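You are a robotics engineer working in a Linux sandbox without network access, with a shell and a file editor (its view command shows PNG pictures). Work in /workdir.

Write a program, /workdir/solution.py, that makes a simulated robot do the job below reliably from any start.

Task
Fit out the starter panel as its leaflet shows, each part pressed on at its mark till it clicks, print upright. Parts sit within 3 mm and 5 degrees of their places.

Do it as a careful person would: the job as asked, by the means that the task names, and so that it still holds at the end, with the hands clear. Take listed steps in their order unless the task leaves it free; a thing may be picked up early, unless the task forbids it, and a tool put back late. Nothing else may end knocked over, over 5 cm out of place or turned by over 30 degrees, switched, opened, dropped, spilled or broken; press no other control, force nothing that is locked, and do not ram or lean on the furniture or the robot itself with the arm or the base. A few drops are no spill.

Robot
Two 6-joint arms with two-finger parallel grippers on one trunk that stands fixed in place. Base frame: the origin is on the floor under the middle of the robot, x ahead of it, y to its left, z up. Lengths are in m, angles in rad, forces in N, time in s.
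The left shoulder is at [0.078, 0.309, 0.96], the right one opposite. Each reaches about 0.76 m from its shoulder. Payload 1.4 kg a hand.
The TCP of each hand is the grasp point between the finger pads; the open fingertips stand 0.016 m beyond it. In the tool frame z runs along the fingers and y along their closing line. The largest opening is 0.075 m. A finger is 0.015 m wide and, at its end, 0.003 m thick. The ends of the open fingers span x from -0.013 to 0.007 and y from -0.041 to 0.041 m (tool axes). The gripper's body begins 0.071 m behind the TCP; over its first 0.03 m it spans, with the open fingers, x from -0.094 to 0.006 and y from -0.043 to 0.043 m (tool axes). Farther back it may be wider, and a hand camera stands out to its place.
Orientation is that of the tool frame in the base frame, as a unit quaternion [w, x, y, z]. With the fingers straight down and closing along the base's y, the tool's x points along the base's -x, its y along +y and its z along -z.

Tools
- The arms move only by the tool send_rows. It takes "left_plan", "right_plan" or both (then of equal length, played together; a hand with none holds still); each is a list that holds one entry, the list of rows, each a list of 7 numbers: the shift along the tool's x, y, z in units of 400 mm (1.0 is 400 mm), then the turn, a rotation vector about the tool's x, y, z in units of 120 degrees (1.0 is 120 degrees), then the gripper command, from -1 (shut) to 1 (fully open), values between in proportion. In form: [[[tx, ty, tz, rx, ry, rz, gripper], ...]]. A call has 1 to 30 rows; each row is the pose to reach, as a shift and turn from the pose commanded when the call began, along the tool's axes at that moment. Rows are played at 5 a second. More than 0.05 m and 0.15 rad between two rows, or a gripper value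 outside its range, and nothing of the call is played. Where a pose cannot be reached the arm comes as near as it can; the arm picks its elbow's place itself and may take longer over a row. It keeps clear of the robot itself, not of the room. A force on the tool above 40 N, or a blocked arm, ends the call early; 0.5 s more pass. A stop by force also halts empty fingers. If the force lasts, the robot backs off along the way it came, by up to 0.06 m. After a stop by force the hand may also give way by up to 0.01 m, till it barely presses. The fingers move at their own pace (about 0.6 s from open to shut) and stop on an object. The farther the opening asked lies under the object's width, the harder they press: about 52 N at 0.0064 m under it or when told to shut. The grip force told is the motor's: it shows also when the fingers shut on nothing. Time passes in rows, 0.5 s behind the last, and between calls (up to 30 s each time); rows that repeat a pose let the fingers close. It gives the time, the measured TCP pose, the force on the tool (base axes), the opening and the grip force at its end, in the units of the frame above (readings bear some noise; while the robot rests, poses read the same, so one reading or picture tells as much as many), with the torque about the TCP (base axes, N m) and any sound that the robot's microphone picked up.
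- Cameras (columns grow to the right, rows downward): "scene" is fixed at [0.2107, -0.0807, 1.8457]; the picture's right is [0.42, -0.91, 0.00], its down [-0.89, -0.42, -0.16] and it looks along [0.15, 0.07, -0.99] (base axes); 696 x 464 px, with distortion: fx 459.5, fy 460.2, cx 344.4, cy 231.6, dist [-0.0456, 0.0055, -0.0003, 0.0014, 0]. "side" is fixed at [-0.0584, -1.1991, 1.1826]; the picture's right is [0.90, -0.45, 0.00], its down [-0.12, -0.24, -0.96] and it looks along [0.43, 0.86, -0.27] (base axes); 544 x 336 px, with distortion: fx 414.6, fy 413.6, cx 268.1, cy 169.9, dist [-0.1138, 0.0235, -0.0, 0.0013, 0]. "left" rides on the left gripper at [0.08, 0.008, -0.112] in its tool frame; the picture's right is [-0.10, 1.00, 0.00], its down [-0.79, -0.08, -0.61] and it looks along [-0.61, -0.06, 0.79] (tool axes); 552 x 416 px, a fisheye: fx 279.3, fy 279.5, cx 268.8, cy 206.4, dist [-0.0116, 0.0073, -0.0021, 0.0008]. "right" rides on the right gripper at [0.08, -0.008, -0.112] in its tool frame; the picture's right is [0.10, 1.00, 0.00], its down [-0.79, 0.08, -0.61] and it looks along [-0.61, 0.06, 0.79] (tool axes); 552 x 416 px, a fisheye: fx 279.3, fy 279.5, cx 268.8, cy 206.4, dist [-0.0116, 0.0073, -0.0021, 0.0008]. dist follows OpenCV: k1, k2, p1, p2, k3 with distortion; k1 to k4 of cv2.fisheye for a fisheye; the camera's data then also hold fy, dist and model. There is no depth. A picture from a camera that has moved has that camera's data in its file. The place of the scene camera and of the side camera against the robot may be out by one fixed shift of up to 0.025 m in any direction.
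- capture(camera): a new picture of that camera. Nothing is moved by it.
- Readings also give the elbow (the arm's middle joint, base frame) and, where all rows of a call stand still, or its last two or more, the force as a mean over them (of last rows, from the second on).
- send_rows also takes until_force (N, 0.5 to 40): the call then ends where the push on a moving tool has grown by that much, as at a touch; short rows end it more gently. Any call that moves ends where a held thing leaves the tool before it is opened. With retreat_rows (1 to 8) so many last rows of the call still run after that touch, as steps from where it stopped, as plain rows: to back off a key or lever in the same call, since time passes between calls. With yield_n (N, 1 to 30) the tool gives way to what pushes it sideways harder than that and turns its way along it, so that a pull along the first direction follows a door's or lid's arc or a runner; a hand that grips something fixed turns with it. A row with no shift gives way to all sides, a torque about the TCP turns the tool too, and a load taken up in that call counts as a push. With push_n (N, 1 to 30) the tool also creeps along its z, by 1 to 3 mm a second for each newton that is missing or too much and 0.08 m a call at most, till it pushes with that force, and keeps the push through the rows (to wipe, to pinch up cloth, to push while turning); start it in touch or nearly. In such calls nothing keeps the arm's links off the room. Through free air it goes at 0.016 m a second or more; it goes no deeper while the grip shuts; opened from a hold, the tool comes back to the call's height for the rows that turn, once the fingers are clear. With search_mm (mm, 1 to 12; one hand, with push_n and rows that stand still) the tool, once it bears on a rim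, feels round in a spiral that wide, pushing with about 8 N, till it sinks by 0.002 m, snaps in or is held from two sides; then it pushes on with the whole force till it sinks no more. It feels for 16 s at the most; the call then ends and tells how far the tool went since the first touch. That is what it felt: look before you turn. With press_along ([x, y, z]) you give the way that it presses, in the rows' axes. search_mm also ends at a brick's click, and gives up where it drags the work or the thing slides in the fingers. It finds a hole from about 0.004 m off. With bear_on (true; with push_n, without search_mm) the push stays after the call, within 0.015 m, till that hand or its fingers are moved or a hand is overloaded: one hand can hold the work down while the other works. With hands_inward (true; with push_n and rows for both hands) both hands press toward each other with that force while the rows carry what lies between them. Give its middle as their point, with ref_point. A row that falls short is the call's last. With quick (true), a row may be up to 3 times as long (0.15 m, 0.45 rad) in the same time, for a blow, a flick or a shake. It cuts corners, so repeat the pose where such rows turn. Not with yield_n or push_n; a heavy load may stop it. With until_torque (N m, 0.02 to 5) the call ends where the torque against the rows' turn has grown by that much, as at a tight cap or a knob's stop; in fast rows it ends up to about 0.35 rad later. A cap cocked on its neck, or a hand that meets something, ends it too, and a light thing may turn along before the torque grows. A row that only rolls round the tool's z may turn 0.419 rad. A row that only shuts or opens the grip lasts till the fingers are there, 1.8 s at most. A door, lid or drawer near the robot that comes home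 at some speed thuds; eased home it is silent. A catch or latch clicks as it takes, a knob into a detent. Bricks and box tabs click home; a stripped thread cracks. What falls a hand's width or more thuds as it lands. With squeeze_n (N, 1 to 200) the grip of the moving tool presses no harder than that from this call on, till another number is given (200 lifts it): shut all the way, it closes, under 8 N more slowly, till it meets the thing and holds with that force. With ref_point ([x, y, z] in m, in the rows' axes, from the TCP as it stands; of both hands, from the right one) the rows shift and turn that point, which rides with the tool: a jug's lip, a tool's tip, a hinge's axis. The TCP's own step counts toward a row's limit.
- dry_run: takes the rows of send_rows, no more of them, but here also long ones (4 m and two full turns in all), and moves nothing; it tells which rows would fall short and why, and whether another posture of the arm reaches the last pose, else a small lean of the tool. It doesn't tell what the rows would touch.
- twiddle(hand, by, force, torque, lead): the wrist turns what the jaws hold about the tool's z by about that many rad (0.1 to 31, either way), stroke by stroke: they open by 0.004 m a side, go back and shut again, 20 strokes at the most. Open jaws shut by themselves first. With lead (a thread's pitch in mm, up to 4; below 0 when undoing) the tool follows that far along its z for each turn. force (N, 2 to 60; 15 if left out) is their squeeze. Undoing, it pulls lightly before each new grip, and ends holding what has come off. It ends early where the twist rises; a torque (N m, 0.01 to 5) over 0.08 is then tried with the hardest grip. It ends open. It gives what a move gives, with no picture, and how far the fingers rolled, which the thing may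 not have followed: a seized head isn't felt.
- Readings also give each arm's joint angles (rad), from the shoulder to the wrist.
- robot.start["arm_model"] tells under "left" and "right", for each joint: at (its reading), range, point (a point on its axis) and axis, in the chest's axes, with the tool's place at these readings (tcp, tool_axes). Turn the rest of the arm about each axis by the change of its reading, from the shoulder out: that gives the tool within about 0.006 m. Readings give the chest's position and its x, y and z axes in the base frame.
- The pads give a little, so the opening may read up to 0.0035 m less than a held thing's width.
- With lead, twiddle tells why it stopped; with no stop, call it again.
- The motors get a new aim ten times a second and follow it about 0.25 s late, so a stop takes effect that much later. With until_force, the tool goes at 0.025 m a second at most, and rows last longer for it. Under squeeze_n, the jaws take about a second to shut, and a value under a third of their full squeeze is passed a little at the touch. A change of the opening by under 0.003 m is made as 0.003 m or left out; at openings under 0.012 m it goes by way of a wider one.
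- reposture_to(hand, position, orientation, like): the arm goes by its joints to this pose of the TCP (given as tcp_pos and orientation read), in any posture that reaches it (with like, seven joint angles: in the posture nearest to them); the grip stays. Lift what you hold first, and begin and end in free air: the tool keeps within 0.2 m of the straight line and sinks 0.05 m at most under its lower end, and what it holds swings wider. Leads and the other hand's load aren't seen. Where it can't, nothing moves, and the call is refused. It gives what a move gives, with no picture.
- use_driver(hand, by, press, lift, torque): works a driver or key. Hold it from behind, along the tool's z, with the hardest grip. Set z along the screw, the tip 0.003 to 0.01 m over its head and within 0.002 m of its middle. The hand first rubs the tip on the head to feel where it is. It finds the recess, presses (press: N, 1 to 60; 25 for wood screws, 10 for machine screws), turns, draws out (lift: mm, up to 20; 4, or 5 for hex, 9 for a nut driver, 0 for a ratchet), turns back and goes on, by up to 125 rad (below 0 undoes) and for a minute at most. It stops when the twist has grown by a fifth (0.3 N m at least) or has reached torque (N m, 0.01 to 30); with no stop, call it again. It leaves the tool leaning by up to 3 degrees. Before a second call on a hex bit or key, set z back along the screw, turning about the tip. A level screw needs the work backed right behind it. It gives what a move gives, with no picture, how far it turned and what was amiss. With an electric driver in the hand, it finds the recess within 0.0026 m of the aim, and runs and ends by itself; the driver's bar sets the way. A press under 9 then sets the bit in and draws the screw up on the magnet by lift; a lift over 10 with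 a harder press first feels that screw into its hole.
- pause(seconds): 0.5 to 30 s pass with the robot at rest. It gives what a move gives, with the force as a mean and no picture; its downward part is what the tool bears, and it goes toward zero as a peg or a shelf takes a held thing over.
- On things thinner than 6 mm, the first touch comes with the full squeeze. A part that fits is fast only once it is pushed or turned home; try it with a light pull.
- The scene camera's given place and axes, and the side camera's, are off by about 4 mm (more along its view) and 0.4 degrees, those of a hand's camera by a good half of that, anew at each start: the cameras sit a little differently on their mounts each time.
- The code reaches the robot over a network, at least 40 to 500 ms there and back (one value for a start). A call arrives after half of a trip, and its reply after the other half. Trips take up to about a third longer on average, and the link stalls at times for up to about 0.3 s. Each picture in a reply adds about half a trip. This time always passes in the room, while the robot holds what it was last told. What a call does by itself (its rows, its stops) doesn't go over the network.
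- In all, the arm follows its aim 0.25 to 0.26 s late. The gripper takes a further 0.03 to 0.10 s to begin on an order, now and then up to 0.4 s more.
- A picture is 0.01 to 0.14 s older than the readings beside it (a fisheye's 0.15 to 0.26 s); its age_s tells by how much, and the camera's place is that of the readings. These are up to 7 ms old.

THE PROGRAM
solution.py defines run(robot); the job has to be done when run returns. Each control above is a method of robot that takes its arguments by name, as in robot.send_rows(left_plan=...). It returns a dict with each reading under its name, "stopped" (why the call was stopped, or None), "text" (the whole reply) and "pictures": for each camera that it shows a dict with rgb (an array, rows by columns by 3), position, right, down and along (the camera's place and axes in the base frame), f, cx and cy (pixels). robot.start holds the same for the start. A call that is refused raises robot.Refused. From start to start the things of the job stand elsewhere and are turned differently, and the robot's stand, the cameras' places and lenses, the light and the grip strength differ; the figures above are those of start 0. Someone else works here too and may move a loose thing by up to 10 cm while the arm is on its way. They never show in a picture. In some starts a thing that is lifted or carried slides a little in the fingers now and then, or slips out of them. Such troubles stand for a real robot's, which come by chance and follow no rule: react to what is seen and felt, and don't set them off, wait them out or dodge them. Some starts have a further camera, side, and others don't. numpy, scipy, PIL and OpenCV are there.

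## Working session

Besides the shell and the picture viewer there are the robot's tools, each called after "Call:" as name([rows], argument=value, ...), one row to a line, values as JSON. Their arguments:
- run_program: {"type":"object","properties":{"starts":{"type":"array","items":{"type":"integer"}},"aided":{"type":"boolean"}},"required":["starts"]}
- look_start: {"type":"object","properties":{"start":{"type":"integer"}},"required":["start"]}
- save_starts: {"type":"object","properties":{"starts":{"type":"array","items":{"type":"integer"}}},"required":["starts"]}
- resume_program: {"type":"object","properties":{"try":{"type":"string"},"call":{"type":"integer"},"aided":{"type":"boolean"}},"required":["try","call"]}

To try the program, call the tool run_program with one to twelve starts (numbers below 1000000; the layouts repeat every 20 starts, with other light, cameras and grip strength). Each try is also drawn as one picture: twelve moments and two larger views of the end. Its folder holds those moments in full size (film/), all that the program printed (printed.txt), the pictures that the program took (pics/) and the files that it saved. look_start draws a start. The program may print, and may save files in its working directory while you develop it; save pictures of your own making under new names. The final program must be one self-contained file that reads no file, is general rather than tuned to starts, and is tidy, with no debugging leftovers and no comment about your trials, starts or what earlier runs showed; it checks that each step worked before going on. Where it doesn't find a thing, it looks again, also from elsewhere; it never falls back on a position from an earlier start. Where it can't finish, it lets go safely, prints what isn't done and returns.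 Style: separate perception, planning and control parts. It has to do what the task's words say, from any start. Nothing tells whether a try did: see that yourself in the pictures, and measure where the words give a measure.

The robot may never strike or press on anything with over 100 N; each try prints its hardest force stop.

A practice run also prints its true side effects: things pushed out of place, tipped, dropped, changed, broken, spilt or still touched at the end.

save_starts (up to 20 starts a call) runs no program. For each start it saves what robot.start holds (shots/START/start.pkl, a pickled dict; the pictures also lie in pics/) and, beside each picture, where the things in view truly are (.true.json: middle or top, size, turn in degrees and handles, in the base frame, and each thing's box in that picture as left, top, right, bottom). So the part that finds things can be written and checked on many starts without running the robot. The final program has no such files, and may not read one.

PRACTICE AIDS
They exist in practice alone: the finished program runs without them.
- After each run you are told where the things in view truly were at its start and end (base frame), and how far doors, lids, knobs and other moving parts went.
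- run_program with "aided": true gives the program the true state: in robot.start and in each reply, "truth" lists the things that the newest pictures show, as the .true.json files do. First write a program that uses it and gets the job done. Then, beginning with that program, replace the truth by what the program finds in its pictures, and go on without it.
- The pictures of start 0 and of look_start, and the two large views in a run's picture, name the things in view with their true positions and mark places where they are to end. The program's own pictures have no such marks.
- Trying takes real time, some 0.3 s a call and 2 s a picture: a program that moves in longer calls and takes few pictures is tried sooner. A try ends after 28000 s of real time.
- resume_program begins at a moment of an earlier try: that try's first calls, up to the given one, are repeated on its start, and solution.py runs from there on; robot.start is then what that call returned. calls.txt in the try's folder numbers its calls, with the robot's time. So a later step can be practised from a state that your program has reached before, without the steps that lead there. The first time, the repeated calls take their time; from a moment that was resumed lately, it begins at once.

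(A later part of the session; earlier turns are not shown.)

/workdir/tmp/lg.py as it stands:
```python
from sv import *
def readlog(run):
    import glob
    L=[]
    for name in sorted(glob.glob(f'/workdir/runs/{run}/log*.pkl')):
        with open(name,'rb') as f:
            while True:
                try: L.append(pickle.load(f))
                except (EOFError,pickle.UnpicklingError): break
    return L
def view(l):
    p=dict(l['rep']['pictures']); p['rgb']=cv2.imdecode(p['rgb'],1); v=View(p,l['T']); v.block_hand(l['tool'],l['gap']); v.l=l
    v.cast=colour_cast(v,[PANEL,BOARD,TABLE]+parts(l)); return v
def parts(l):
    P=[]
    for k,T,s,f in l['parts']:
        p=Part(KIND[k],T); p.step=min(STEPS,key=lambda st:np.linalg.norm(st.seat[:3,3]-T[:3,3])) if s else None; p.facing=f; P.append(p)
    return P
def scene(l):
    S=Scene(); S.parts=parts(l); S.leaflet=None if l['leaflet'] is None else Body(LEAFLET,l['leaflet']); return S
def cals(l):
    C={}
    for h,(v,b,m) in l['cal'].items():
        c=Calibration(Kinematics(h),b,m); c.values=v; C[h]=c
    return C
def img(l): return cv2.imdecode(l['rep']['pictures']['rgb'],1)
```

```bash
cd /workdir && cat src/c_kit.py src/g_scene.py src/h_planning.py
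```

```text
# =============================================================================
# The kit.  The world frame is the panel's: the origin in the middle of the plate's
# face, x to the right along the rails, y towards the leaflet, z up.  A part's frame
# is the same when it sits upright, with the origin under its middle.
# =============================================================================

RAIL_Y, RAIL_SEAT, FIXED_STOP = 72, 0.4, (-94.4, -84.8)
BOARD_Z, TABLE_Z = -7.8 * MM, -16.8 * MM
SIDES = (-1, 1)


class Kind:
    """A kind of part; a symmetric one has no print and is the same when turned half round about its z."""

    def __init__(self, name, solids, patches=(), words=()):
        self.name, self.shape, self.symmetric = name, Shape(solids, patches), not words
        self.printed = Shape(solids, list(patches) + list(words))
        self.weight = 12500 * sum(np.diff(bounds, axis=0).prod() for _, bounds in solids)


class Part(Body):
    """One part.  `step` is the step that it has been fitted for, `facing` sums up the evidence that its pose has the
    print the right way round, `tried` lists the tool poses at which it was to be taken or pressed so far, and
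    `visited` the poses it has been taken from."""

    def __init__(self, kind, T):
        super().__init__(kind.shape, T)
        self.kind, self.step, self.facing, self.tried, self.visited = kind, None, 0.0, [], []

    @property
    def print_known(self):
        return self.kind.symmetric or self.facing > 2


def rail_body(paint, width, length, height):
    """A housing on two feet that straddle the rail."""
    return [box(paint, width, length, (6.5, height))] + [
        box(paint, width, (side * 18, side * length / 2), (0, 6.5)) for side in SIDES]


def wire_holes(places, length, height, size):
    return [box("ink", around(x, size), (side * length / 2, side * (length / 2 - 1)), around(height, size))
            for x in places for side in SIDES]


def breaker(name, poles, toggle):
    width = 17.65 * len(poles)
    return Kind(name,
                rail_body("white", width, 80, 46) + [
                    box("white", width, 44.6, (46, 67.2)), box(toggle, width - 5.3, (-14.9, -7.3), (67.2, 73.8))],
                wire_holes(poles, 80, 34.5, 7.5) + [box("black", around(x, 10), (-17, 0.9), (66, 67.2)) for x in poles],
                [box("grey", 13, (12.5, 16), (66, 67.2))])


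def terminal(paint, label):
    return Kind(paint + " terminal", rail_body(paint, 11.8, 49.8, 35.8) + [box(paint, 11.8, 17.8, (35.8, 42.1))],
                [box(label, 9.6, 12.6, (41, 42.1))])


WIDE_BREAKER = breaker("wide breaker", (-17.7, 0, 17.7), "red")
NARROW_BREAKER = breaker("narrow breaker", (0,), "black")
TIMER = Kind("timer",
             rail_body("navy", 21.8, 80, 45.8) + [
                 box("navy", 21.8, 44.6, (45.8, 66.9)), box("white", 13.5, around(7.5, 13), (66.9, 70.2))],
             wire_holes((-5, 5), 80, 36, 6), [box("grey", 17, (-14.5, -10), (66, 66.9))])
CONTACTOR = Kind("contactor",
                 rail_body("black", 44.8, 76, 29.9) + [
                     box("light", 44.8, 76, (29.9, 53.9)), box("light", 44.8, 45.9, (53.9, 74)),
                     box("blue", 24, 17.5, (74, 78.8))],
                 wire_holes((-16.6, -5.5, 5.5, 16.6), 76, 43, 6),
                 [box("slate", around(x, 7), (16, 20.3), (73, 74)) for x in (-15.4, -5.1, 5.1, 15.4)]
                 + [box("slate", x, (-18.8, -14.3), (73, 74)) for x in ((-16, 4), (6, 9), (11.3, 15.8))])
OVERLOAD = Kind("overload relay",
                rail_body("slate", 44.8, 72, 47.7) + [
                    box("light", 44.8, 42, (47.7, 70)), box("blue", around(-11, 12), around(3, 12), (70, 72.8)),
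                    box("red", around(6.7, 7), around(7.6, 7), (70, 72.8)),
                    box("blue", around(15.4, 7), around(7.6, 7), (70, 72.8))],
                words=[box("slate", 33, (-14.5, -10.5), (69, 70))])
SOCKET = Kind("relay socket", rail_body("black", 26.9, 58, 19.8) + [box("black", 26.9, 32, (19.8, 29.9))],
              [box("slot", around(side * 6.5, 2.6), 21, (29, 29.9)) for side in SIDES])
CONTACT_BLOCK = Kind("contact block", [box("black", 43.9, 46, (0, 23.8)), box("black", 43.9, 19.8, (23.8, 32.3))],
                     [box("white", 35, 12.7, (31, 32.3))])
RELAY = Kind("orange relay", [box("orange", 20.4, 26.6, (9.9, 41)), box("black", 20.4, 26.6, (6.2, 9.9)),
                              box("unknown", 13.4, 20, (0, 6.2))])
GREY_TERMINAL, BLUE_TERMINAL = terminal("grey", "white"), terminal("blue", "white")
GREEN_TERMINAL = terminal("green", "yellow")
END_STOP = Kind("end stop", rail_body("black", 9.5, 47.8, 32.4), [box("light", 4.6, 4.6, (32, 32.4))])
COVER = Kind("duct cover", [box("duct", 190, 29.6, (8.4, 10))] + [
    box("duct", 190, (side * 12.8, side * 14.8), (0, 8.4)) for side in SIDES])


# A step of the leaflet: the part's kind and place, the height over that place at which it meets the rim of
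# what it goes on, and the earlier step whose part that is, if any.
Step = collections.namedtuple("Step", "kind seat rim base")


def rail_steps(y, *places):
    return [Step(kind, shift(np.array([x, y, RAIL_SEAT]) * MM), 6.9 * MM, None) for kind, x in places]


def step_on(base_kind, kind, height, rim):
    base = next(step for step in STEPS if step.kind is base_kind)
    return Step(kind, base.seat @ shift(height * MM * Z), rim * MM, base)


STEPS = rail_steps(RAIL_Y, (WIDE_BREAKER, -57.8), (NARROW_BREAKER, -22.0), (NARROW_BREAKER, -3.8), (TIMER, 16.7),
                   (SOCKET, 41.8), (END_STOP, 60.7))
STEPS += rail_steps(-RAIL_Y, (CONTACTOR, -61.8), (OVERLOAD, -16.2), (GREY_TERMINAL, 12.9), (GREY_TERMINAL, 25.5),
                    (GREY_TERMINAL, 38.1), (BLUE_TERMINAL, 50.7), (GREEN_TERMINAL, 63.3), (END_STOP, 74.6))
STEPS += [step_on(CONTACTOR, CONTACT_BLOCK, 74, 4.8), step_on(SOCKET, RELAY, 23.8, 6.1),
          Step(COVER, shift(21.6 * MM * Z), 8.4 * MM, None)]

MARKS = {1: (-84.1, -31.1, -13.0, 5.3, 28.0, 55.6, 65.6), -1: (-84.0, -38.9, 6.7, 19.4, 31.9, 44.5, 57.2, 69.6, 79.7)}


def panel_shape():
    """The plate with its printed marks, two rails with their fixed stops, and the toothed duct."""
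    solids = [box("steel", 219, 251.2, (-3, 0)), box("unknown", 207, 239, (-30, -0.5)), box("slate", 190, 24.6, (0, 1.5))]
    patches, lines = [], []
    for side in SIDES:
        y, marks = side * RAIL_Y, MARKS[side]
        solids += [box("steel", 200, around(y, 26.4), (0, 0.9)), box("black", FIXED_STOP, around(y, 47.5), (1, 33.2)),
                   box("slate", 190, (side * 11, side * 12.3), (0, 6.5)),
                   box("unknown", 190, (side * 11, side * 12.3), (6.5, 30))]
        patches += [box("ink", around(-62.1 + 25 * k, 13.7), around(y, 5), (0.5, 0.9)) for k in range(6)]
        for edge in SIDES:
            solids += [box("steel", 200, (y + edge * 12.4, y + edge * 13.2), (0, 6.3)),
                       box("steel", 200, (y + edge * 12.4, y + edge * 17.3), (6.3, 7.3))]
            lines += [((marks[0], y + edge * 41.7, 0), (marks[-1], y + edge * 41.7, 0))]
            lines += [((x, y + edge * 20, 0), (x, y + edge * 40, 0)) for x in marks]
    return Shape(solids, patches, lines, spacing=5 * MM)


PANEL = Body(panel_shape(), pose())
BOARD = Body(Shape([box("wood", 740, (-195, 135), (-16.8, -7.8))], spacing=12 * MM), pose())
TABLE = Body(Shape([box("table", 3000, 3000, (-60, -16.8))], spacing=1), pose())
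LEAFLET = Shape([box("paper", 420, (0, 2), (0, 297)), box("unknown", 330, (2, 110), (0, 200))], spacing=12 * MM)
HALF_TURN = pose(about(Z, 180))
ATTITUDES = [np.eye(3)] + [about(axis, angle) for axis in (Y, X) for angle in (90, -90)] + [about(X, 180)]


# =============================================================================
# Perception: what is known to be where
# =============================================================================

WHOLE_TABLE = np.array([(-0.53, -0.27), (0.53, 0.29)])
UNSURVEYED = Body(Shape([box("unknown", 1100, 560, (-17, 85))], spacing=1), pose())
LEAFLET_ROOM = Body(Shape([box("unknown", 700, (0, 250), (-30, 310))], spacing=1), pose(about(X, -30), (0, 0.13, 0)))


class Scene:
    """The parts and the leaflet, as the pictures so far show them."""

    KNOCK = np.diag([6 * MM] * 3 + [0.012] * 3) ** 2

    def __init__(self):
        self.parts, self.leaflet, self.landmarks = [], None, [PANEL, BOARD]

    @property
    def loose(self):
        return [part for part in self.parts if not part.step]

    @property
    def fitted(self):
        return [part for part in self.parts if part.step]

    @property
    def missing(self):
        """One kind for each part whose place isn't known."""
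        wanted = collections.Counter(step.kind for step in STEPS)
        return list((wanted - collections.Counter(part.kind for part in self.parts)).elements())

    @property
    def open_steps(self):
        return [step for step in STEPS if not self.fitted_for(step)]

    def fitted_for(self, step):
        return next((part for part in self.parts if part.step is step), None)

    def obstacles(self, *without):
        """Fitted parts count as being right on their seats, which is truer than any picture shows them."""
        return [PANEL, self.leaflet or LEAFLET_ROOM] + [
            Body(part.shape, part.step.seat) if part.step else part for part in self.parts if part not in without]

    def backdrop(self, *without):
        return [PANEL, BOARD, TABLE] + [part for part in self.parts if part not in without]

    def register(self, view, doubt):
        """Correct a view's pose by the landmarks in it; gives the fit, and whether it holds."""
        others = [body for body in self.backdrop() if body not in self.landmarks]
        for covariance, least in ((doubt, 0.42), (doubt + self.KNOCK, 0.52)):
            fit = Fit([view], self.landmarks, others, view.T, covariance)
            view.match = fit.match
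            if fit.match > least:
                view.T = inverse(fit.G) @ view.T
                break
        view.cast = colour_cast(view, self.backdrop())
        return fit, fit.match > least

    def confirm(self, views, part, doubt=1.0):
        """Whether views show a part about where it is thought to be; if so, its pose is brought up to date.
        Its paint counts for little, since the hand may shade it."""
        trial, farther = copy.copy(part), copy.copy(part)
        merit = verify(views, trial, self.backdrop(part), doubt, 0.15)
        if merit < 0.62 and not part.step:
            other = verify(views, farther, self.backdrop(part), 3 * doubt, 0.15) - 0.06
            merit, trial = (other, farther) if other > merit else (merit, trial)
        note("      confirm", part.kind.name, "%.2f" % merit, "moved %.1f %.1f" % tuple(np.array(apart(part.T @ shift(part.shape.middle), trial.T @ shift(part.shape.middle))) * (1000, 1)))
        if merit > 0.4:
            part.T = trial.T
            orient(best_views(views, part, 6), part, nearby(part, self.backdrop()))
        return merit > 0.4

    def shown(self, view, part):
        """The share of a part that lies in a view and isn't behind other things."""
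        rays = unit(0.7 * part.corners + 0.3 * part.middle - view.eye)
        return (view.sees(part.corners) & (cast([part] + self.backdrop(part), view.eye, rays, True)[2] == 0)).mean()

    def plain_in(self, view, part):
        """Whether a view is near enough to a part, and free enough of other things, to tell if it is there."""
        return vantage(view, part.middle) > 4 and self.shown(view, part) > 0.8

    def strays(self, view, point):
        """The loose parts near a point that a view ought to show and doesn't."""
        return [part for part in self.loose if part.distance(point) < 0.18 and self.plain_in(view, part)
                and verify([view], copy.copy(part), self.backdrop(part), 1.0, 0.15) < 0.27]

    def track_load(self, view, tool, part):
        """Fit a held part, which may have slid between the pads, most likely downwards; tells whether it shows there."""
        others, pad = nearby(part, self.backdrop()), tool @ shift(PAD)
        ways = np.pad([np.cross(LINE_OF_SIGHT, Y), LINE_OF_SIGHT, tool[2, :3] * (1, 0, 1)], ((0, 0), (0, 3))).T * MM
        fits = [Fit([view], [part], others, pad, (ways * np.square(slides)) @ ways.T + np.diag([0, 0.6 * MM, 0, 0.012, swing, 0.012]) ** 2)
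                for *slides, swing in ((1.2, 0.5, 0, 0.012), (1.2, 0.5, 6, 0.012), (8, 4, 6, 0.25))]
        fit = fits[np.argmax([fit.match - handicap for fit, handicap in zip(fits, (0, 0.05, 0.2))])]
        note("      load", ["%.2f" % f.match for f in fits], fit.twist * 1000)
        if fit.match > 0.3:
            part.T = fit.G @ part.T
        return fit.match > 0.3

    def revise(self, views, area, least=0.58):
        """Forget the loose parts that new views don't bear out, and search an area for the missing ones: first as
        parts are laid out, then as they may have fallen, for which the views have to bear them out that well."""
        for part in self.loose:
            if sum(self.plain_in(view, part) for view in views) >= 2 and not self.confirm(views, part):
                self.parts.remove(part)
        for search in [(min(least, 0.47), usual_attitudes)] * 2 + [(least, lambda kind: ATTITUDES, (0, 0.008, 0.015, 0.038))]:
            if self.missing:
                self.parts += find_parts(views, self.missing, self.backdrop() + [self.leaflet] * bool(self.leaflet), *area, *search)

    def leave_behind(self, change):
        """The panel has slid on its board, so that all else seems to have moved by this change."""
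        self.landmarks = [PANEL]
        for body in self.loose + [self.leaflet] * bool(self.leaflet):
            body.T = change @ body.T


# =============================================================================
# Planning: room for the hand, ways through the air, viewpoints and grasps
# =============================================================================

PAD = np.array([0.5, 0, 10]) * MM
PAD_POINTS = np.array([(x, 0, z) for z in (15, 12, 9, 6, 3, 0) for x in np.linspace(max(z - 19, -10), 5, 4)]) * MM
HAND_MARGINS = HAND_RADII + 0.04 * np.maximum(np.linalg.norm(HAND_CENTRES - PAD, axis=1) - 0.01, 0)
BEAM_MARGINS = HAND_RADII + np.where(HAND_CENTRES[:, 0] > 0.02, 5 * MM, 15 * MM)
HAND_CAMERA = np.array([0.08, 0, -0.112])
LINE_OF_SIGHT = unit(PAD - HAND_CAMERA)


def carry(T, points):
    """Points of a frame as the world sees them, for a batch of that frame's poses."""
    return points @ np.swapaxes(T[..., :3, :3], -1, -2) + T[..., None, :3, 3]


def hand_centres(tools, gaps):
    return carry(tools, HAND_CENTRES + np.multiply.outer(gaps, HAND_SIDES[:, None] * Y / 2))


def finger_edges(tools, gaps):
    """Points along the edges of the fingers' inner faces."""
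    return carry(tools, FINGER_EDGES * (1, 0, 1) + np.multiply.outer(gaps, FINGER_EDGES * Y / 2))


def room(centres, radii, bodies, enough=0.03):
    """For each set of spheres, the least distance to the bodies, counted up to `enough`."""
    least = np.full(centres.shape[:-1], enough)
    points, radii, flat = centres.reshape(-1, 3), np.broadcast_to(radii, least.shape).ravel(), least.reshape(-1)
    bottoms = points[:, 2] - radii - enough
    for body in bodies:
        corners = body.corners
        low, high = corners.min(0), corners.max(0)
        near = np.flatnonzero(bottoms < high[2])
        for k in (0, 1):
            near = near[np.abs(points[near, k] - (low[k] + high[k]) / 2) - radii[near] < enough + (high[k] - low[k]) / 2]
        if len(near):
            flat[near] = np.minimum(flat[near], body.distance(points[near]) - radii[near])
    return least.min(-1)


class Space:
    """What one arm has to keep clear of."""

    def __init__(self, calibration, obstacles):
        self.calibration, self.obstacles = calibration, obstacles

    def spheres(self, q, gaps):
        """The arm's spheres in the world, their radii, and their room from the robot's own body."""
        kinematics = self.calibration.kinematics
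        links, radii = kinematics.link_spheres(q)
        nominal = kinematics.forward(q)
        centres = np.concatenate([hand_centres(nominal, gaps), links], 1)
        own = room(centres, np.r_[BEAM_MARGINS, radii + 5 * MM], [Body(SHOULDER_BEAM, pose())])
        return carry(self.calibration.tool(q) @ np.linalg.inv(nominal), centres), np.r_[HAND_MARGINS, radii], own

    def clearance(self, q, gap, load=None):
        """Room round the arm, and round a load (a body in the tool frame), for a batch of readings."""
        centres, radii, own = self.spheres(q, gap)
        if load is not None:
            points = apply(load.T, load.shape.edge_points[::3])
            centres = np.concatenate([centres, carry(self.calibration.tool(q), points)], 1)
            radii = np.r_[radii, np.zeros(len(points))]
        return np.minimum(own + 0.01, room(centres, radii, self.obstacles + [BOARD, TABLE], 0.04))

    def raised(self, q, height):
        """Readings that have the hand higher and drawn in a little, turned as little as may be."""
        weights = np.array([1, 1, 1, 0.1, 0.1, 0.1])[:, None]
        for _ in range(3):
            jacobian = self.calibration.kinematics.jacobian(q, PAD) * weights
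            stiff = 1e-3 + 3e-4 / np.maximum(np.minimum(q - JOINT_LOW, JOINT_HIGH - q), 0.01) ** 2
            step = np.linalg.solve(jacobian.T @ jacobian + np.diag(stiff), jacobian[2] * height / 3)
            q = np.clip(q + step, JOINT_LOW + 0.05, JOINT_HIGH - 0.05)
        return q

    def route(self, start, goal, gap, load=None):
        """Waypoints of a short way with room to spare, or None."""
        def tips(q):
            return carry(self.calibration.kinematics.forward(q), np.array([PAD, (0.08, 0, -0.11), (-0.09, 0, -0.06)]))

        def shortfall(points):
            q = np.vstack([np.linspace(a, b, int(np.abs(b - a).max() / 0.04) + 2) for a, b in zip(points, points[1:])])
            away = np.linalg.norm(tips(q)[:, None] - tips(ends), axis=-1).max(-1)
            wanted = np.minimum((at_ends - 2 * MM + 0.15 * away).min(1), 0.028)
            clearance = self.clearance(q, gap, load)
            return (wanted - clearance).max(), clearance.min()

        ends = np.array([start, goal])
        at_ends = self.clearance(ends, gap, load)
        ups, downs = ([self.raised(q, height) for height in (0.03, 0.07, 0.12, 0.2)] for q in ends)
        ways = [[]] + [[q] for q in ups + downs] + [[a, b] for a in ups for b in downs]
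        random = np.random.default_rng(0)
        detours = []
        for _ in range(60):
            a, b = ups[random.integers(3)], downs[random.integers(3)]
            middle = self.raised(a + random.random(6) * (b - a) + random.normal(0, 0.3, 6), 0.05)
            detours += [[a, middle, b], [middle]]
        best = (np.inf, None)
        for group in (ways, detours):
            for way in sorted(group, key=lambda way: np.abs(np.diff([start, *way, goal], axis=0)).max(1).sum()):
                lack, least = shortfall([start, *way, goal])
                if lack <= 0:
                    return [*way, goal]
                if lack < best[0] and least > min(at_ends.min(), 0.012) - 4 * MM:
                    best = (lack, [*way, goal])
        return best[1]

    def viewpoints(self, point, distance, gap=FULL_GAP):
        """Readings from which the camera sees a point clear of the fingers, and the lines of sight."""
        sight = unit(np.array([-0.22, 0, 1]))
        T = np.tile(np.eye(4), (len(VIEW_TURNS), 1, 1))
        T[:, :3, :3] = VIEW_TURNS
        T[:, :3, 3] = point - VIEW_TURNS @ (distance * sight + self.calibration.mount[:3, 3])
        q = self.calibration.joints(T)
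        keep = np.flatnonzero(joint_slack(q) > 0.08)
        if len(keep):
            keep = keep[self.clearance(q[keep], gap) > 0.025]
        return q[keep], VIEW_TURNS[keep] @ sight


VIEW_TURNS = np.array([about(Z, heading) @ about(X, 180 - lean) @ about(Z, roll)
                       for lean in (0, 15, 30, 45) for heading in range(0, 360, 30 if lean else 360)
                       for roll in range(0, 360, 30)])


# Joints stick and then slip by at least a certain step, and end that step with some scatter.
LEAST_STEPS = np.array([1.5, 9, 8, 4, 5, 4]) * 0.001
STEP_SCATTER = np.array([1.3, 3, 4, 2.5, 1.7, 1.7]) * 0.001
JOINT_SETS = np.array(list(itertools.product((0, 1), repeat=6)))
SHOULDER, LIGHT_JOINTS = np.eye(6)[1], np.array([1, 0, 0, 1, 1, 0])
PLAIN_WEIGHTS = np.diag([1, 1, 1, 0.04, 0.04, 0.04])


def plan_nudge(jacobian, error):
    """The joint steps that best make up a small error; the fewer joints move, the less it scatters."""
    steps = np.linalg.pinv(jacobian * JOINT_SETS[:, None]) @ error * JOINT_SETS
    steps = np.sign(steps) * np.clip(np.abs(steps), LEAST_STEPS, 0.05)
    misses = ((error - steps @ jacobian.T) ** 2).sum(1) + 0.6 * JOINT_SETS @ ((STEP_SCATTER * jacobian) ** 2).sum(0)
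    return steps[misses.argmin()]


def sliding_weights(jacobian, height, levers):
    """Weights for a twist that count how far a point ends off sideways when the shoulder has made up its height."""
    weights = np.diag([1.0, 1, height, *levers])
    weights[:2, 2] = -jacobian[:2, 1] / jacobian[2, 1]
    return weights


class Grasps:
    """All the ways to pinch one kind of part: tool poses in its frame, widths, and how poor each hold is."""

    def __init__(self, shape):
        self.shape = shape
        self.lo, self.hi = shape.lo[:shape.solids], shape.hi[:shape.solids]
        volumes = (self.hi - self.lo).prod(1)
        self.balance = volumes @ (self.lo + self.hi) / 2 / volumes.sum()
        found, spacing = [], min(3 * MM, shape.size.min() / 6)
        for axis in range(3):
            first = np.roll(np.eye(3), axis - 1, 0)
            turns = np.array([about(np.eye(3)[axis], angle) @ first @ about(Z, flip)
                              for angle in np.arange(0, 360, 7.5 if axis == 1 else 15) for flip in (0, 180)])
            tried = []
            for index in np.flatnonzero(volumes > 0.22 * volumes.max()):
                unserved = turns
                for inset in (9.5 * MM, 4.5 * MM):
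                    served = np.zeros(len(unserved), bool)
                    for place in self._pad_places(index, axis, inset):
                        if len(unserved) and all(np.abs(place - other).max() > spacing for other in tried):
                            tried.append(place)
                            found.append(self._pinch(axis, place, unserved))
                            served |= np.isfinite(found[-1][2])
                    unserved = unserved[~served | (axis == 1) & (unserved[:, 2, 2] < -0.65)]
        T, width, cost = (np.concatenate(column) for column in zip(*found))
        self.T, self.width, self.cost = (column[np.isfinite(cost)] for column in (T, width, cost))

    def _pad_places(self, index, axis, inset):
        """Spots on a box's faces across an axis: in their middle, as near to each side as a fingertip gets when
        the part lies on that side, and on the rims of a narrow face, where a finger is clear of the next part."""
        low, high = self.lo[index], self.hi[index]
        spots = [[(a + b) / 2, a + inset, b - inset] + [a, b] * int(b - a < 13 * MM) for a, b in zip(low, high)]
        spots[axis] = [0]
        return map(np.array, itertools.product(*spots))

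    def _pinch(self, axis, place, turns):
        plane = [k for k in range(3) if k != axis]
        T = np.array([pose(R, place - R @ PAD) for R in turns])
        pads = carry(T, PAD_POINTS)[:, :, None, plane]
        covered = ((pads > self.lo[:, plane]) & (pads < self.hi[:, plane])).all(3)
        upper = np.where(covered, self.hi[:, axis], -1).max(2)
        lower = np.where(covered, self.lo[:, axis], 1).min(2)
        top, bottom = upper.max(1, keepdims=True), lower.min(1, keepdims=True)
        contact = ((upper > top - MM) & (lower < bottom + MM)).mean(1)
        T[:, axis, 3] = (top + bottom)[:, 0] / 2
        width = (top - bottom)[:, 0]
        clear = room(hand_centres(T, width + 16 * MM), HAND_MARGINS, [Body(self.shape, pose())], 8 * MM)
        x, _, z = np.moveaxis(carry(np.linalg.inv(T), self.shape.corners) - HAND_CAMERA, -1, 0)
        unseen = (np.abs(np.arctan2(-x, z) - 0.45) > 0.48).mean(1)
        cost = (1.5 * (1 - contact) + 15 * np.linalg.norm((place - self.balance)[plane]) + 2 * np.exp(-clear / (2 * MM))
                + 4 * unseen * (self.shape.radius > 0.08))
        return T, width, np.where((contact > 0.3) & (clear > 0.9 * MM) & (width > 5 * MM) & (width < 60 * MM), cost, np.inf)


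@functools.lru_cache(maxsize=None)
def grasps_of(kind):
    return Grasps(kind.shape)
```

```bash
cd /workdir && cat src/i_regrasp.py; ls runs 2>/dev/null | tail -30; ls
```

```text
# =============================================================================
# Planning: which hand takes a part how, and where it sets it down to take it anew
# =============================================================================

HOVER = 0.05
JAW_ROOM, SHOULDER_ROOM, FINGER_SLIP = 14 * MM, 4 * MM, 3 * MM
HARDEST_PRESS = 31.0

# `reach` is the tool's pose in the part's frame before the fingers shut, `grasp` after.
Hold = collections.namedtuple("Hold", "hand reach opening grasp width")
Move = collections.namedtuple("Move", "part hold destination pressing cost")

# Fingers that come in askew turn the part square as they shut: (degrees, change of the tool's pose).
SKEWS = [(0, pose())] + [(abs(angle), shift(PAD) @ pose(about(axis, angle)) @ shift(-PAD))
                         for axis in (X, Z) for angle in (-18, -9, 9, 18)]


def way_out(tools):
    """Upwards, as nearly as the open fingers can leave a part that way."""
    closing = tools[..., :3, 1]
    return unit(Z - closing * closing[..., 2:])


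def approach(part, hold, height, aside):
    """A tool pose on the way to a hold: so high over it, and so far towards the part's top."""
    tool = part.T @ shift(aside * Z) @ hold.reach
    return shift(height * way_out(tool)) @ tool


class Planner:
    """Finds the easiest chain of picks and set-downs that brings one part to a goal."""

    MOVE_COST = 2.0

    def __init__(self, calibrations, obstacles, part, hold=None):
        """`hold` tells how the part is in a hand already."""
        self.spaces = {hand: Space(calibrations[hand], obstacles) for hand in HANDS}
        self.obstacles, self.part, self.hold, self.grasps = obstacles, part, hold, grasps_of(part.kind)
        self.attitude = max(ATTITUDES, key=lambda attitude: attitude[2] @ part.T[2, :3])

    def strain(self, hand, tools, widths, pressing=False, grace=0.0, degrees=0):
        """How awkward each tool pose is for an arm; infinite where it can't be had.  A hold that is already chosen
        gets a `grace` of room, and isn't blamed for being like one that came to nothing."""
        space = self.spaces[hand]
        calibration, openings = space.calibration, self._opening(widths, degrees)
        strain = np.full(len(tools), np.inf)
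        index = np.flatnonzero((tools[:, 2, 2] < -0.25) & (np.abs(tools[:, 2, 1]) < 0.7))
        above = tools[index]
        above[:, :3, 3] += HOVER * way_out(above)
        q, q_above = calibration.joints(tools[index]), calibration.joints(above)
        slack = np.minimum(joint_slack(q), joint_slack(q_above) + 0.03)
        if pressing:
            aims = q - HARDEST_PRESS * calibration.jacobian(q, PAD)[:, 2] / JOINT_STIFFNESS
            slack = np.minimum(slack, joint_slack(aims) + 0.08)
        keep = slack > (0.03 if grace else 0.09)
        if keep.any():
            index, q, q_above, slack = index[keep], q[keep], q_above[keep], slack[keep]
            centres, radii, own = space.spheres(q, openings[index])
            near = own < 0.03
            if near.any():
                own[near] = np.minimum(own[near], space.spheres(q_above[near], openings[index][near])[2])
            ground = room(centres, radii, [BOARD, TABLE], 0.012)
            things = np.minimum(np.maximum(own, own / 4), room(centres, radii, self.obstacles, 0.018))
            cost = np.exp(-ground / (3 * MM)) + 2 * np.exp(-slack / 0.15) + 6 * (1 + tools[index, 2, :3] @ LINE_OF_SIGHT) ** 2
            lean = 1 + tools[index, 2, 2]
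            if pressing:
                edges = finger_edges(tools[index], widths[index])
                things = np.minimum(things, room(edges, 0.5 * MM, self.obstacles, 0.018))
                ground = np.minimum(ground, room(edges - FINGER_SLIP * Z, MM, self.obstacles, 0.012))
                cost += 5 * lean + 70 * lean ** 2 + 3 * np.exp((JOINT_LOW[2] - q[:, 2]) / 0.3)
            else:
                hidden = room(carry(tools[index], np.linspace(HAND_CAMERA, PAD, 10)[1:-1]), 0, self.obstacles, 3 * MM) < 2 * MM
                cost += 1.5 * lean + 3 * hidden
            for tried in [] if grace else self.part.tried:
                cost += 3 * (np.abs(carry(tools[index] - tried, np.array([PAD, HAND_CAMERA]))).max((1, 2)) < 0.025)
            lack = np.maximum(np.maximum(-ground, 0.5 * MM - things), 0)
            cost += 2.5 * np.exp(-things / (4 * MM)) + 6 * lack / MM
            strain[index] = np.where(lack < grace + (0.2 if pressing else 1.2) * MM, cost, np.inf)
        return strain

    def allows(self, hold):
        """Whether a hold, chosen earlier, will still do."""
        tools, widths = (self.part.T @ hold.reach)[None], np.array([hold.opening - JAW_ROOM])
        return np.isfinite(self.strain(hold.hand, tools, widths, grace=2 * MM)[0])

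    def can_press(self, seat):
        """Whether the part can be pressed on as it lies in the hand."""
        return np.isfinite(self._first_move(seat[None], None, 0, True).cost)

    def _table(self, hand, poses, columns, pressing=False):
        """Strain of the chosen grasps (a mask) on the part at each pose."""
        table = np.full((len(poses), len(self.grasps.T)), np.inf, np.float32)
        index = np.flatnonzero(np.broadcast_to(columns, len(self.grasps.T)))
        batch = 2500 // (len(index) + 1) + 1
        for first in range(0, len(poses) if len(index) else 0, batch):
            tools = poses[first:first + batch, None] @ self.grasps.T[index]
            widths = np.tile(self.grasps.width[index], len(tools))
            table[first:first + batch, index] = self.strain(hand, tools.reshape(-1, 4, 4), widths, pressing).reshape(len(tools), -1)
        if pressing:
            table += 80 * np.hypot(*carry(self.grasps.T, PAD[None])[:, 0, :2].T)
        return table

    def picks(self):
        """For each hand and grasp, the cost of taking the part from where it is, and the skew to do it with."""
        picks = {}
        for hand in HANDS:
            costs = []
            for degrees, skew in SKEWS:
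                tools, openings = self.part.T @ self.grasps.T @ skew, self._opening(self.grasps.width, degrees)
                cost = self.strain(hand, tools, self.grasps.width, degrees=degrees) + self.grasps.cost + self.MOVE_COST
                index = np.flatnonzero(np.isfinite(cost))
                if degrees and len(index):
                    clear = room(hand_centres(tools[index], openings[index]), HAND_MARGINS, [self.part], 5 * MM)
                    cost[index] += np.where(clear > 1.5 * MM, 1.5 + 0.1 * degrees + 2 * np.exp(-clear / (2 * MM)), np.inf)
                costs.append(cost)
            picks[hand] = np.min(costs, 0), np.argmin(costs, 0)
        return picks

    @staticmethod
    def _opening(width, degrees):
        return np.minimum(width + JAW_ROOM + 0.4 * MM * degrees, FULL_GAP)

    @property
    def easiest_pick(self):
        return self.MOVE_COST if self.hold else min(costs.min() for costs, _ in self.picks.values())

    def easiest_press(self, hand, seat):
        return self._table(hand, self._twins(seat), True, True).min()

    def _twins(self, T):
        """The poses in which the part looks the same as in this one."""
        return np.array([T, T @ HALF_TURN][:1 + self.part.kind.symmetric])

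    def _usable(self, hand):
        """The grasps that a first move may have."""
        return False if self.hold else np.isfinite(self.picks[hand][0])

    def _first_move(self, poses, tables, to_go, pressing):
        """The best move to one of some poses, each with a cost that is still to come."""
        if self.hold:
            widths, grace = np.full(len(poses), self.hold.width), (1 if pressing else 3) * MM
            costs = to_go + self.strain(self.hold.hand, poses @ self.hold.grasp, widths, pressing, grace)
            return Move(self.part, self.hold, poses[costs.argmin()], pressing, costs.min() + self.MOVE_COST)
        moves = []
        for hand, (picks, skews) in self.picks.items():
            costs = picks + tables[hand] + to_go[:, None]
            row, column = np.unravel_index(costs.argmin(), costs.shape)
            grasp, width, (degrees, skew) = self.grasps.T[column], self.grasps.width[column], SKEWS[skews[column]]
            hold = Hold(hand, grasp @ skew, self._opening(width, degrees), grasp, width)
            moves.append(Move(self.part, hold, poses[row], pressing, costs.min()))
        return min(moves, key=lambda move: move.cost)

    def resting_poses(self, attitudes, count=12):
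        """Poses on free spots of the board, and their costs for being cramped or for having been tried."""
        shape = self.part.shape
        spots = np.array([(side * x, y, BOARD_Z) for side in SIDES
                          for x in np.arange(0.135, 0.331, 0.015) for y in np.arange(-0.165, 0.1, 0.015)])
        free = room(spots[:, None] + 0.01 * Z, 0, self.obstacles, 0.1)
        merit = np.minimum(free, 0.08) - 0.1 * remoteness(spots)
        poses = []
        for number in range(count):
            spot = spots[merit.argmax()]
            merit[np.linalg.norm(spots - spot, axis=1) < 0.07] = -1
            for attitude, yaw in itertools.product(attitudes, range(10 * (number % 3), 360, 30)):
                T = pose(about(Z, yaw) @ attitude, spot) @ shift(-shape.middle)
                poses.append(shift((BOARD_Z - apply(T, shape.corners)[:, 2].min()) * Z) @ T)
        poses = np.array(poses)
        points = carry(poses, shape.edge_points[::3])
        gaps = room(points, 0, self.obstacles)
        keep = (gaps > 8 * MM) & (BOARD.distance(points * (1.01, 1.02, 0) + BOARD_Z * Z).max(1) < 0.1 * MM)
        keep[gaps.argmax()] = True
        costs = 3 * np.exp(-gaps / (8 * MM))
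        for T in self.part.visited:
            for twin in self._twins(T):
                costs += 4 * (np.abs(points - apply(twin, shape.edge_points[::3])).max((1, 2)) < 0.02)
        return poses[keep], costs[keep]

    def towards(self, seat):
        """The next move that brings the part towards being pressed on at a seat; its cost is infinite if none does."""
        goals = self._twins(seat)
        ends = {hand: self._table(hand, goals, True, True) for hand in HANDS}
        best = self._first_move(goals, ends, np.zeros(len(goals)), True)
        floor = min(ends[hand].min() for hand in HANDS) + self.easiest_pick
        detour = self.MOVE_COST + max(len(self.part.visited) - 3, 0)
        for stops, attitudes in ((1, ATTITUDES[:1]), (2, [np.eye(3), self.attitude]), (3, ATTITUDES[:5])):
            if np.isinf(floor) or best.cost < floor + stops * (detour + 2.5):
                break
            poses, cramped = self.resting_poses(attitudes)
            tables = {hand: self._table(hand, poses, self._usable(hand) | np.isfinite(ends[hand]).any(0) | (stops > 1))
                      for hand in HANDS}
            ahead = {hand: ends[hand].min(0) for hand in HANDS}
            for _ in range(stops):
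                to_go = cramped + detour + np.min([(tables[hand] + (self.grasps.cost + ahead[hand])).min(1) for hand in HANDS], 0)
                ahead = {hand: np.minimum(ahead[hand], (tables[hand] + to_go[:, None]).min(0)) for hand in HANDS}
            best = min(best, self._first_move(poses, tables, to_go, False), key=lambda move: move.cost)
        return best

    def aside(self, seat):
        """The move that sets the part down on a free and handy spot, standing if it can, and not next to a seat."""
        poses, costs = self.resting_poses([np.eye(3), self.attitude])
        tables = {hand: self._table(hand, poses, self._usable(hand)) for hand in HANDS}
        spots = poses[:, :3, 3]
        costs += 10 * remoteness(spots) + 5 * (poses[:, 2, 2] < 0.9) + 30 * np.maximum(0.18 - np.linalg.norm(spots - seat[:3, 3], axis=1), 0)
        return self._first_move(poses, tables, costs, False)

    def onward(self, step):
        """Towards a step's seat if the part is the one for it and its print has been read, else aside."""
        return self.towards(step.seat) if self.part.kind is step.kind and self.part.print_known else self.aside(step.seat)


def remoteness(points):
    """How far points are from the places beside the panel where the hands work best."""
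    return np.hypot(np.abs(points[:, 0]) - 0.22, points[:, 1] + 0.03)


def plan_seat(scene, step, seat):
    """A seat as it suits the part under it or to its left, and how much farther left the part could go."""
    if step.base:
        base = scene.fitted_for(step.base)
        upright = base.T if base.T[0, 0] > 0 else base.T @ HALF_TURN
        change = to_twist(inverse(seat) @ upright @ inverse(step.base.seat) @ seat)
        return seat @ from_twist(change * (1, 1, 0, 0, 0, 1)), np.inf
    if step.kind is COVER:
        return seat, np.inf
    edges = [(part.corners[:, 0].max() + apply(part.step.seat, part.shape.high)[0]) / 2
             for part in scene.fitted if abs(part.middle[1] - seat[1, 3]) < 0.02]
    limit = max(edges + [FIXED_STOP[1] * MM]) - apply(seat, step.kind.shape.corners)[:, 0].min()
    aside = np.clip(limit + 0.1 * MM, -0.3 * MM, 0.9 * MM)
    return shift(aside * X) @ seat, aside - limit


def plan_step(calibrations, scene, step, spared=()):
    """The next move for a step of the leaflet, or None.  It may be that of another part: one that is in the
    way, or that this step would shut in.  `spared` are parts that were already moved for such a reason."""
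    def planner(part, *without, more=()):
        return Planner(calibrations, scene.obstacles(part, *without) + list(more), part)

    def shut_in(other):
        return planner(other, more=[ghost]).easiest_pick > max(planner(other).easiest_pick + 1, 6)

    def hinders(other, part):
        hand, rest = HANDS[int(part.middle[0] > 0)], [loose for loose in scene.loose if loose is not other]
        return planner(part, *rest).easiest_press(hand, seat) > planner(part, *scene.loose).easiest_press(hand, seat) + 5

    def first_aside(parts):
        moves = (planner(part).aside(seat) for part in parts)
        return next((move for move in moves if np.isfinite(move.cost)), None)

    kind, seat = step.kind, step.seat
    ghost = Body(kind.shape, seat)
    others = [part for part in scene.loose if part not in spared]
    candidates = [part for part in scene.loose if overlap(part, [ghost]) > MM] or [part for part in scene.loose if part.kind is kind]
    if not candidates:
        return None
    move = first_aside(other for other in nearby(ghost, others, 0.12) if other.kind is not kind and shut_in(other))
    if move:
        return move
    move = min((planner(part).onward(step) for part in candidates), key=lambda move: move.cost + 10 * (not move.part.print_known))
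    if not (move.pressing and move.cost < 12):
        move = first_aside(other for other in nearby(ghost, others, 0.15) if other is not move.part and hinders(other, move.part)) or move
    if np.isfinite(move.cost):
        return move
    crowd = [(np.isinf(planner(part, other).easiest_pick), other.distance(part.middle), other)
             for part in candidates for other in nearby(part, others, 0.08) + nearby(ghost, others, 0.15) if other is not part]
    return first_aside(other for *_, other in sorted(crowd, key=lambda entry: entry[:2]))
023_start96
023_start97
023_start98
023_start99
024_start120
024_start121
024_start122
024_start124
024_start126
024_start127
024_start128
024_start129
024_start130
024_start132
024_start136
024_start146
025_start120
025_start136
026_start120
026_start61
026_start62
026_start64
026_start66
026_start67
026_start69
026_start70
026_start72
026_start76
026_start83
026_start85
__pycache__
dev
old
pics
runs
shots
solution.py
src
start0
tmp
```

```bash
cd /workdir/tmp && cat w1.py; cat u5.py; cat q4.py; cat w6.py; ls
```

```text
import re,glob,numpy as np,pickle,sys
np.set_printoptions(precision=1,suppress=True,linewidth=200)
vec=lambda s:np.array(s.split(),float)
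A=[]
for f in sorted(glob.glob('../runs/%s_*/out.txt'%sys.argv[1])):
    cur=None;k=0
    for line in open(f):
        m=re.search(r'STEP (\d+) .* (left|right) (press|down)',line)
        if m: step,hand=int(m.group(1)),m.group(2)[0]; k=0
        m=re.search(r'then True.* z \[(.*)\]',line)
        if m: z=vec(m.group(1))
        m=re.search(r'goal \[(.*)\] leeway (\S+)',line)
        if m: goal,lee=vec(m.group(1)),float(m.group(2))
        m=re.search(r'   at \[(.*)\] ([\d.]+)',line)
        if m: at=vec(m.group(1))
        m=re.search(r'   low \[(.*)\]',line)
        if m: cur=dict(run=f[8:-8],step=step,hand=hand,z=z,goal=goal,lee=lee,at=at,low=vec(m.group(1)),F=[],ok=False,k=k); A.append(cur); k+=1
        m=re.search(r'   F\d+ \[(.*)\]',line)
        if m and cur: cur['F'].append(vec(m.group(1)))
        if 'click at' in line and cur: cur['ok']=True
pickle.dump(A,open('att2.pkl','wb'))
if len(sys.argv)>2:
  S=[a for a in A if a['hand']=='r' and a['z'][0]<-.25 and a['step']<14 and a['k']==0 and a['F']]
  for a in sorted(S,key=lambda a:a['F'][0][0]):
    print(a['run'][9:],a['step'],a['z'][0],'g%.1f l%.1f'%(a['goal'][0],a['lee']),'at',a['at'][[0,1,5]],'low',a['low'][:3],'st',a['F'][0][:3],'>',a['F'][1][:3] if len(a['F'])>1 else '','ok' if a['ok'] else 'NO')
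from lg import *
import q3,q4,os
def get(s):
    f='cache_at_%s.pkl'%s
    if os.path.exists(f): return pickle.load(open(f,'rb'))
    L=readlog(s); W=q4.world(L); A=q3.attempts('../runs/'+s)
    for a in A:
        st=STEPS[a['step']]; a['tr']=[]; a['run']=s; h={'L':'left','R':'right'}[a['hand']]; n=a['n']
        while 'q' not in L[n]: n-=1
        a['q']=L[n]['q']
        l=L[n]; a['tool']=l['tool']; a['held']=l['parts'][l['load']][1]; a['cal']=l['cal'][h]
        if a['step']==16: continue
        for l in L[n:n+18]:
            r=l['rep']; tr=[t for t in r.get('truth',[]) if NAMES.get(t['name']) is st.kind]
            if not tr: continue
            d,t=min([(apply(inverse(W),t['centre'])-apply(st.seat,st.kind.shape.middle),t) for t in tr],key=lambda x:np.linalg.norm(x[0][:2]))
            if 'T' in l and l['n']>n: break
            a['tr'].append(dict(d=d*1000,yaw=t.get('yaw'),tilt=t.get('tilt'),F=r.get(h+'_wrist_force'),heard=r.get('heard'),tq=l['tq'],nudge=l.get('nudge'),n=l['n']))
    pickle.dump(A,open(f,'wb')); return A
def line(a):
    T=a['tr']; free=[t for t in T if not np.any(t['tq'])]; pr=[t for t in T if np.any(t['tq']) and t['nudge']]
    pre=[t for t in T if not np.any(t['tq']) and (not pr or t['n']<pr[0]['n'])]
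    f=lambda t:'%.0f,%.0f,%.0f'%tuple(t['d']+(0,0,.3))
    return '%s %2d%s%d #%d z%.1f,%.1f %s b%s | %s > %s | %s t%s y%.0f %s'%(a['run'][9:],a['step'],a['hand'],a['k'],a['n'],*a['z'][:2],'cL' if a['tool'][0,0]<-.3 else 'cR' if a['tool'][0,0]>.3 else 'c-',a.get('bias',''),f(T[0]),f(pre[-1]),' '.join(f(t)+'*'*bool(t['heard']) for t in pr),T[-1]['tilt'],T[-1]['yaw']%180-90,'OK' if a['ok'] else 'no')
if __name__=='__main__':
    runs=[r for r in sorted(os.listdir('../runs')) if r[:3] in sys.argv[1].split(',')]
    A=[a for r in runs for a in get(r)]
    for k in range(5): S=[a['ok'] for a in A if a['k']==k]; print('attempt',k,sum(S),'/',len(S))
    for lo,hi in ((-1,-.65),(-.65,-.45),(-.45,-.25),(-.25,-.08),(-.08,.08),(.08,.3),(.3,1)):
        print((lo,hi),[(h,sum(S),len(S)) for h in 'LR' for S in [[a['ok'] for a in A if a['k']==0 and a['hand']==h and lo<a['z'][0]<=hi and a['step']<14]]])
    for a in A:
        if a['tr'] and not a['ok']: print(line(a))
from lg import *
np.set_printoptions(precision=1,formatter={'float':lambda x:'%5.1f'%x})
def world(L):
    c=[t for t in L[0]['rep']['truth'] if t['name']=='rail contactor'][0]['centre']
    E=[t for l in L[-40:] for t in l['rep'].get('truth',[]) if t['name']=='rail contactor']
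    return pose(about(Z,-90),(c[0]+.055,c[1]-.185,.7368))
def trace(L,a,b):
    last=None
    for l in L[:b+1]:
        if 'step' in l: step=STEPS[l['step']]
        if 'held_T' in l: last=l
        if l['n']<a or last is None: continue
        seat=step.seat; h=last['cam']; c=cals(last)[h]; T=last['held_T']; r=l['rep']
        tr=[t for t in r.get('truth',[]) if NAMES.get(t['name']) is step.kind]
        t=min(tr,key=lambda t:np.linalg.norm(apply(inverse(W),t['centre'])-apply(T,step.kind.shape.middle))) if tr else None
        TR=['true',(apply(inverse(W),t['centre'])-apply(seat,step.kind.shape.middle))*1000,t.get('yaw'),t.get('tilt')] if t else []
        if 'T' in l:
            print(l['n'],'  seen',(T[:3,3]-seat[:3,3])*1000,*TR,r.get('heard','')); continue
        e=l.get('follow') or l.get('nudge'); q=e[4] if e else np.delete(r[h+'_joint angles'],2)
        T=last['tool']@inverse(c.tool(last['q'],0,last['torques']))@c.tool(q,0,l['tq'])@inverse(last['tool'])@T
        J=c.jacobian(q,apply(inverse(last['tool']),last['held_T'][:3,3]))[:3]
        print(l['n'],'f' if 'follow' in l else 'n' if 'nudge' in l else ' ','read',(T[:3,3]-seat[:3,3])*1000,*TR,'ask %.0f'%(l['tq']@np.linalg.pinv(J))[2],'Fz %.0f'%r[h+'_wrist_force'][2],r.get('heard',''),(r['stopped'] or '')[:50])
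if __name__=='__main__':
  for s in sys.argv[1:]:
    if 'start' in s:
        L=readlog(s); W=world(L); continue
    trace(L,*map(int,s.split(','))); print()
from lg import *
L=readlog(sys.argv[1]); last=None
for l in L[int(sys.argv[3]):]:
    c=[(t['centre'],t.get('yaw')) for t in l['rep'].get('truth',[]) if t['name']==sys.argv[2] and np.linalg.norm(np.array(t['centre'])-eval(sys.argv[4]))<.012]
    if c and c!=last: print(l['n'],c,l['rep'].get('heard') or '',end=' | '); last=c
a.png
att.pkl
att2.pkl
b.png
b1.py
ba_009_start20.pkl
ba_009_start21.pkl
ba_009_start22.pkl
ba_009_start23.pkl
ba_009_start25.pkl
ba_009_start27.pkl
ba_009_start30.pkl
ba_009_start32.pkl
ba_009_start34.pkl
ba_009_start37.pkl
beam.py
cache_at_022_start61.pkl
cache_at_022_start62.pkl
cache_at_022_start64.pkl
cache_at_022_start66.pkl
cache_at_022_start67.pkl
cache_at_022_start69.pkl
cache_at_022_start70.pkl
cache_at_022_start72.pkl
cache_at_022_start76.pkl
cache_at_022_start83.pkl
cache_at_022_start85.pkl
cache_at_022_start88.pkl
cache_at_025_start120.pkl
cache_at_025_start136.pkl
cache_mv_022_start61.pkl
cache_mv_022_start62.pkl
cache_mv_022_start64.pkl
cache_mv_022_start66.pkl
cache_mv_022_start67.pkl
cache_mv_022_start69.pkl
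cache_mv_022_start70.pkl
cache_mv_022_start72.pkl
cache_mv_022_start76.pkl
cache_mv_022_start83.pkl
cache_mv_022_start85.pkl
cache_mv_022_start88.pkl
cache_mv_025_start120.pkl
cache_mv_025_start136.pkl
cache_tr_026.pkl
cal.py
cov.py
d1.py
d2.py
d3.py
d4.py
d5.py
d6.py
d7.py
d8.py
d9.py
dims.py
dims2.py
dims3.py
e1.py
e2.py
e20.py
e21.py
e22.py
e23.py
e24.py
e2o.py
e3.py
e4.py
ed.py
ends023.png
exp.py
f1.py
f2.py
f2a.txt
f2b.txt
f3.py
f3_0.pkl
f3_1.pkl
f4.py
f5.py
f6.py
f7.py
f8.py
f9.py
fin.py
fin2.py
g_20.pkl
g_4.pkl
g_41.pkl
g_42.pkl
g_44.pkl
g_45.pkl
g_46.pkl
g_47.pkl
g_48.pkl
g_49.pkl
g_50.pkl
g_51.pkl
g_52.pkl
g_53.pkl
g_finding_half.py
gt.pkl
held.pkl
ins.py
j1.py
j2.py
j3.py
j4.py
j5.py
j6.py
j7.py
j8.py
j9.py
jd.pkl
k1.py
k10.py
k2.py
k3.py
k4.py
k5.py
k6.py
k7.py
k8.py
k9.py
kin.py
lg.py
m0.png
m1.png
m2.png
m3.png
mkres.py
mkw.py
o1.txt
o2.txt
p0.py
p1.py
p10.py
p11.py
p2.py
p3.py
p4.py
p5.py
p6.py
p7.py
p8.py
p9.py
pa.txt
pan.py
pan3.py
pan4.py
pb.txt
ph.pkl
plot.py
q1.py
q10.py
q11.py
q12.py
q13.py
q14.py
q15.py
q16.py
q17.py
q18.py
q2.py
q3.py
q4.py
q5.py
q6.py
q7.py
q8.py
q9.py
r1.py
ramp.py
res_016_start63_1153.pkl
res_016_start63_1158.pkl
res_016_start63_859.pkl
res_016_start63_864.pkl
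res_016_start68_458.pkl
res_016_start68_463.pkl
rest.pkl
sb.py
sh.py
stiff.py
su
sv.py
t1.py
t2.py
t3.py
t4.py
t5.py
t6.py
t7.py
t_panel.py
top.txt
tr.py
truth.py
u1.py
u2.py
u3.py
u4.py
u5.py
u6.py
u7.py
v1.py
v2.py
v3.py
v4.py
v5.py
v6.py
v7.py
v8.py
v9.py
w1.py
w2.py
w3.py
w4.py
w5.py
w6.py
w_20.pkl
w_21.pkl
w_22.pkl
w_23.pkl
w_25.pkl
w_27.pkl
w_30.pkl
w_32.pkl
w_34.pkl
w_37.pkl
w_4.pkl
w_41.pkl
w_42.pkl
w_44.pkl
w_45.pkl
w_46.pkl
w_47.pkl
x.py
```

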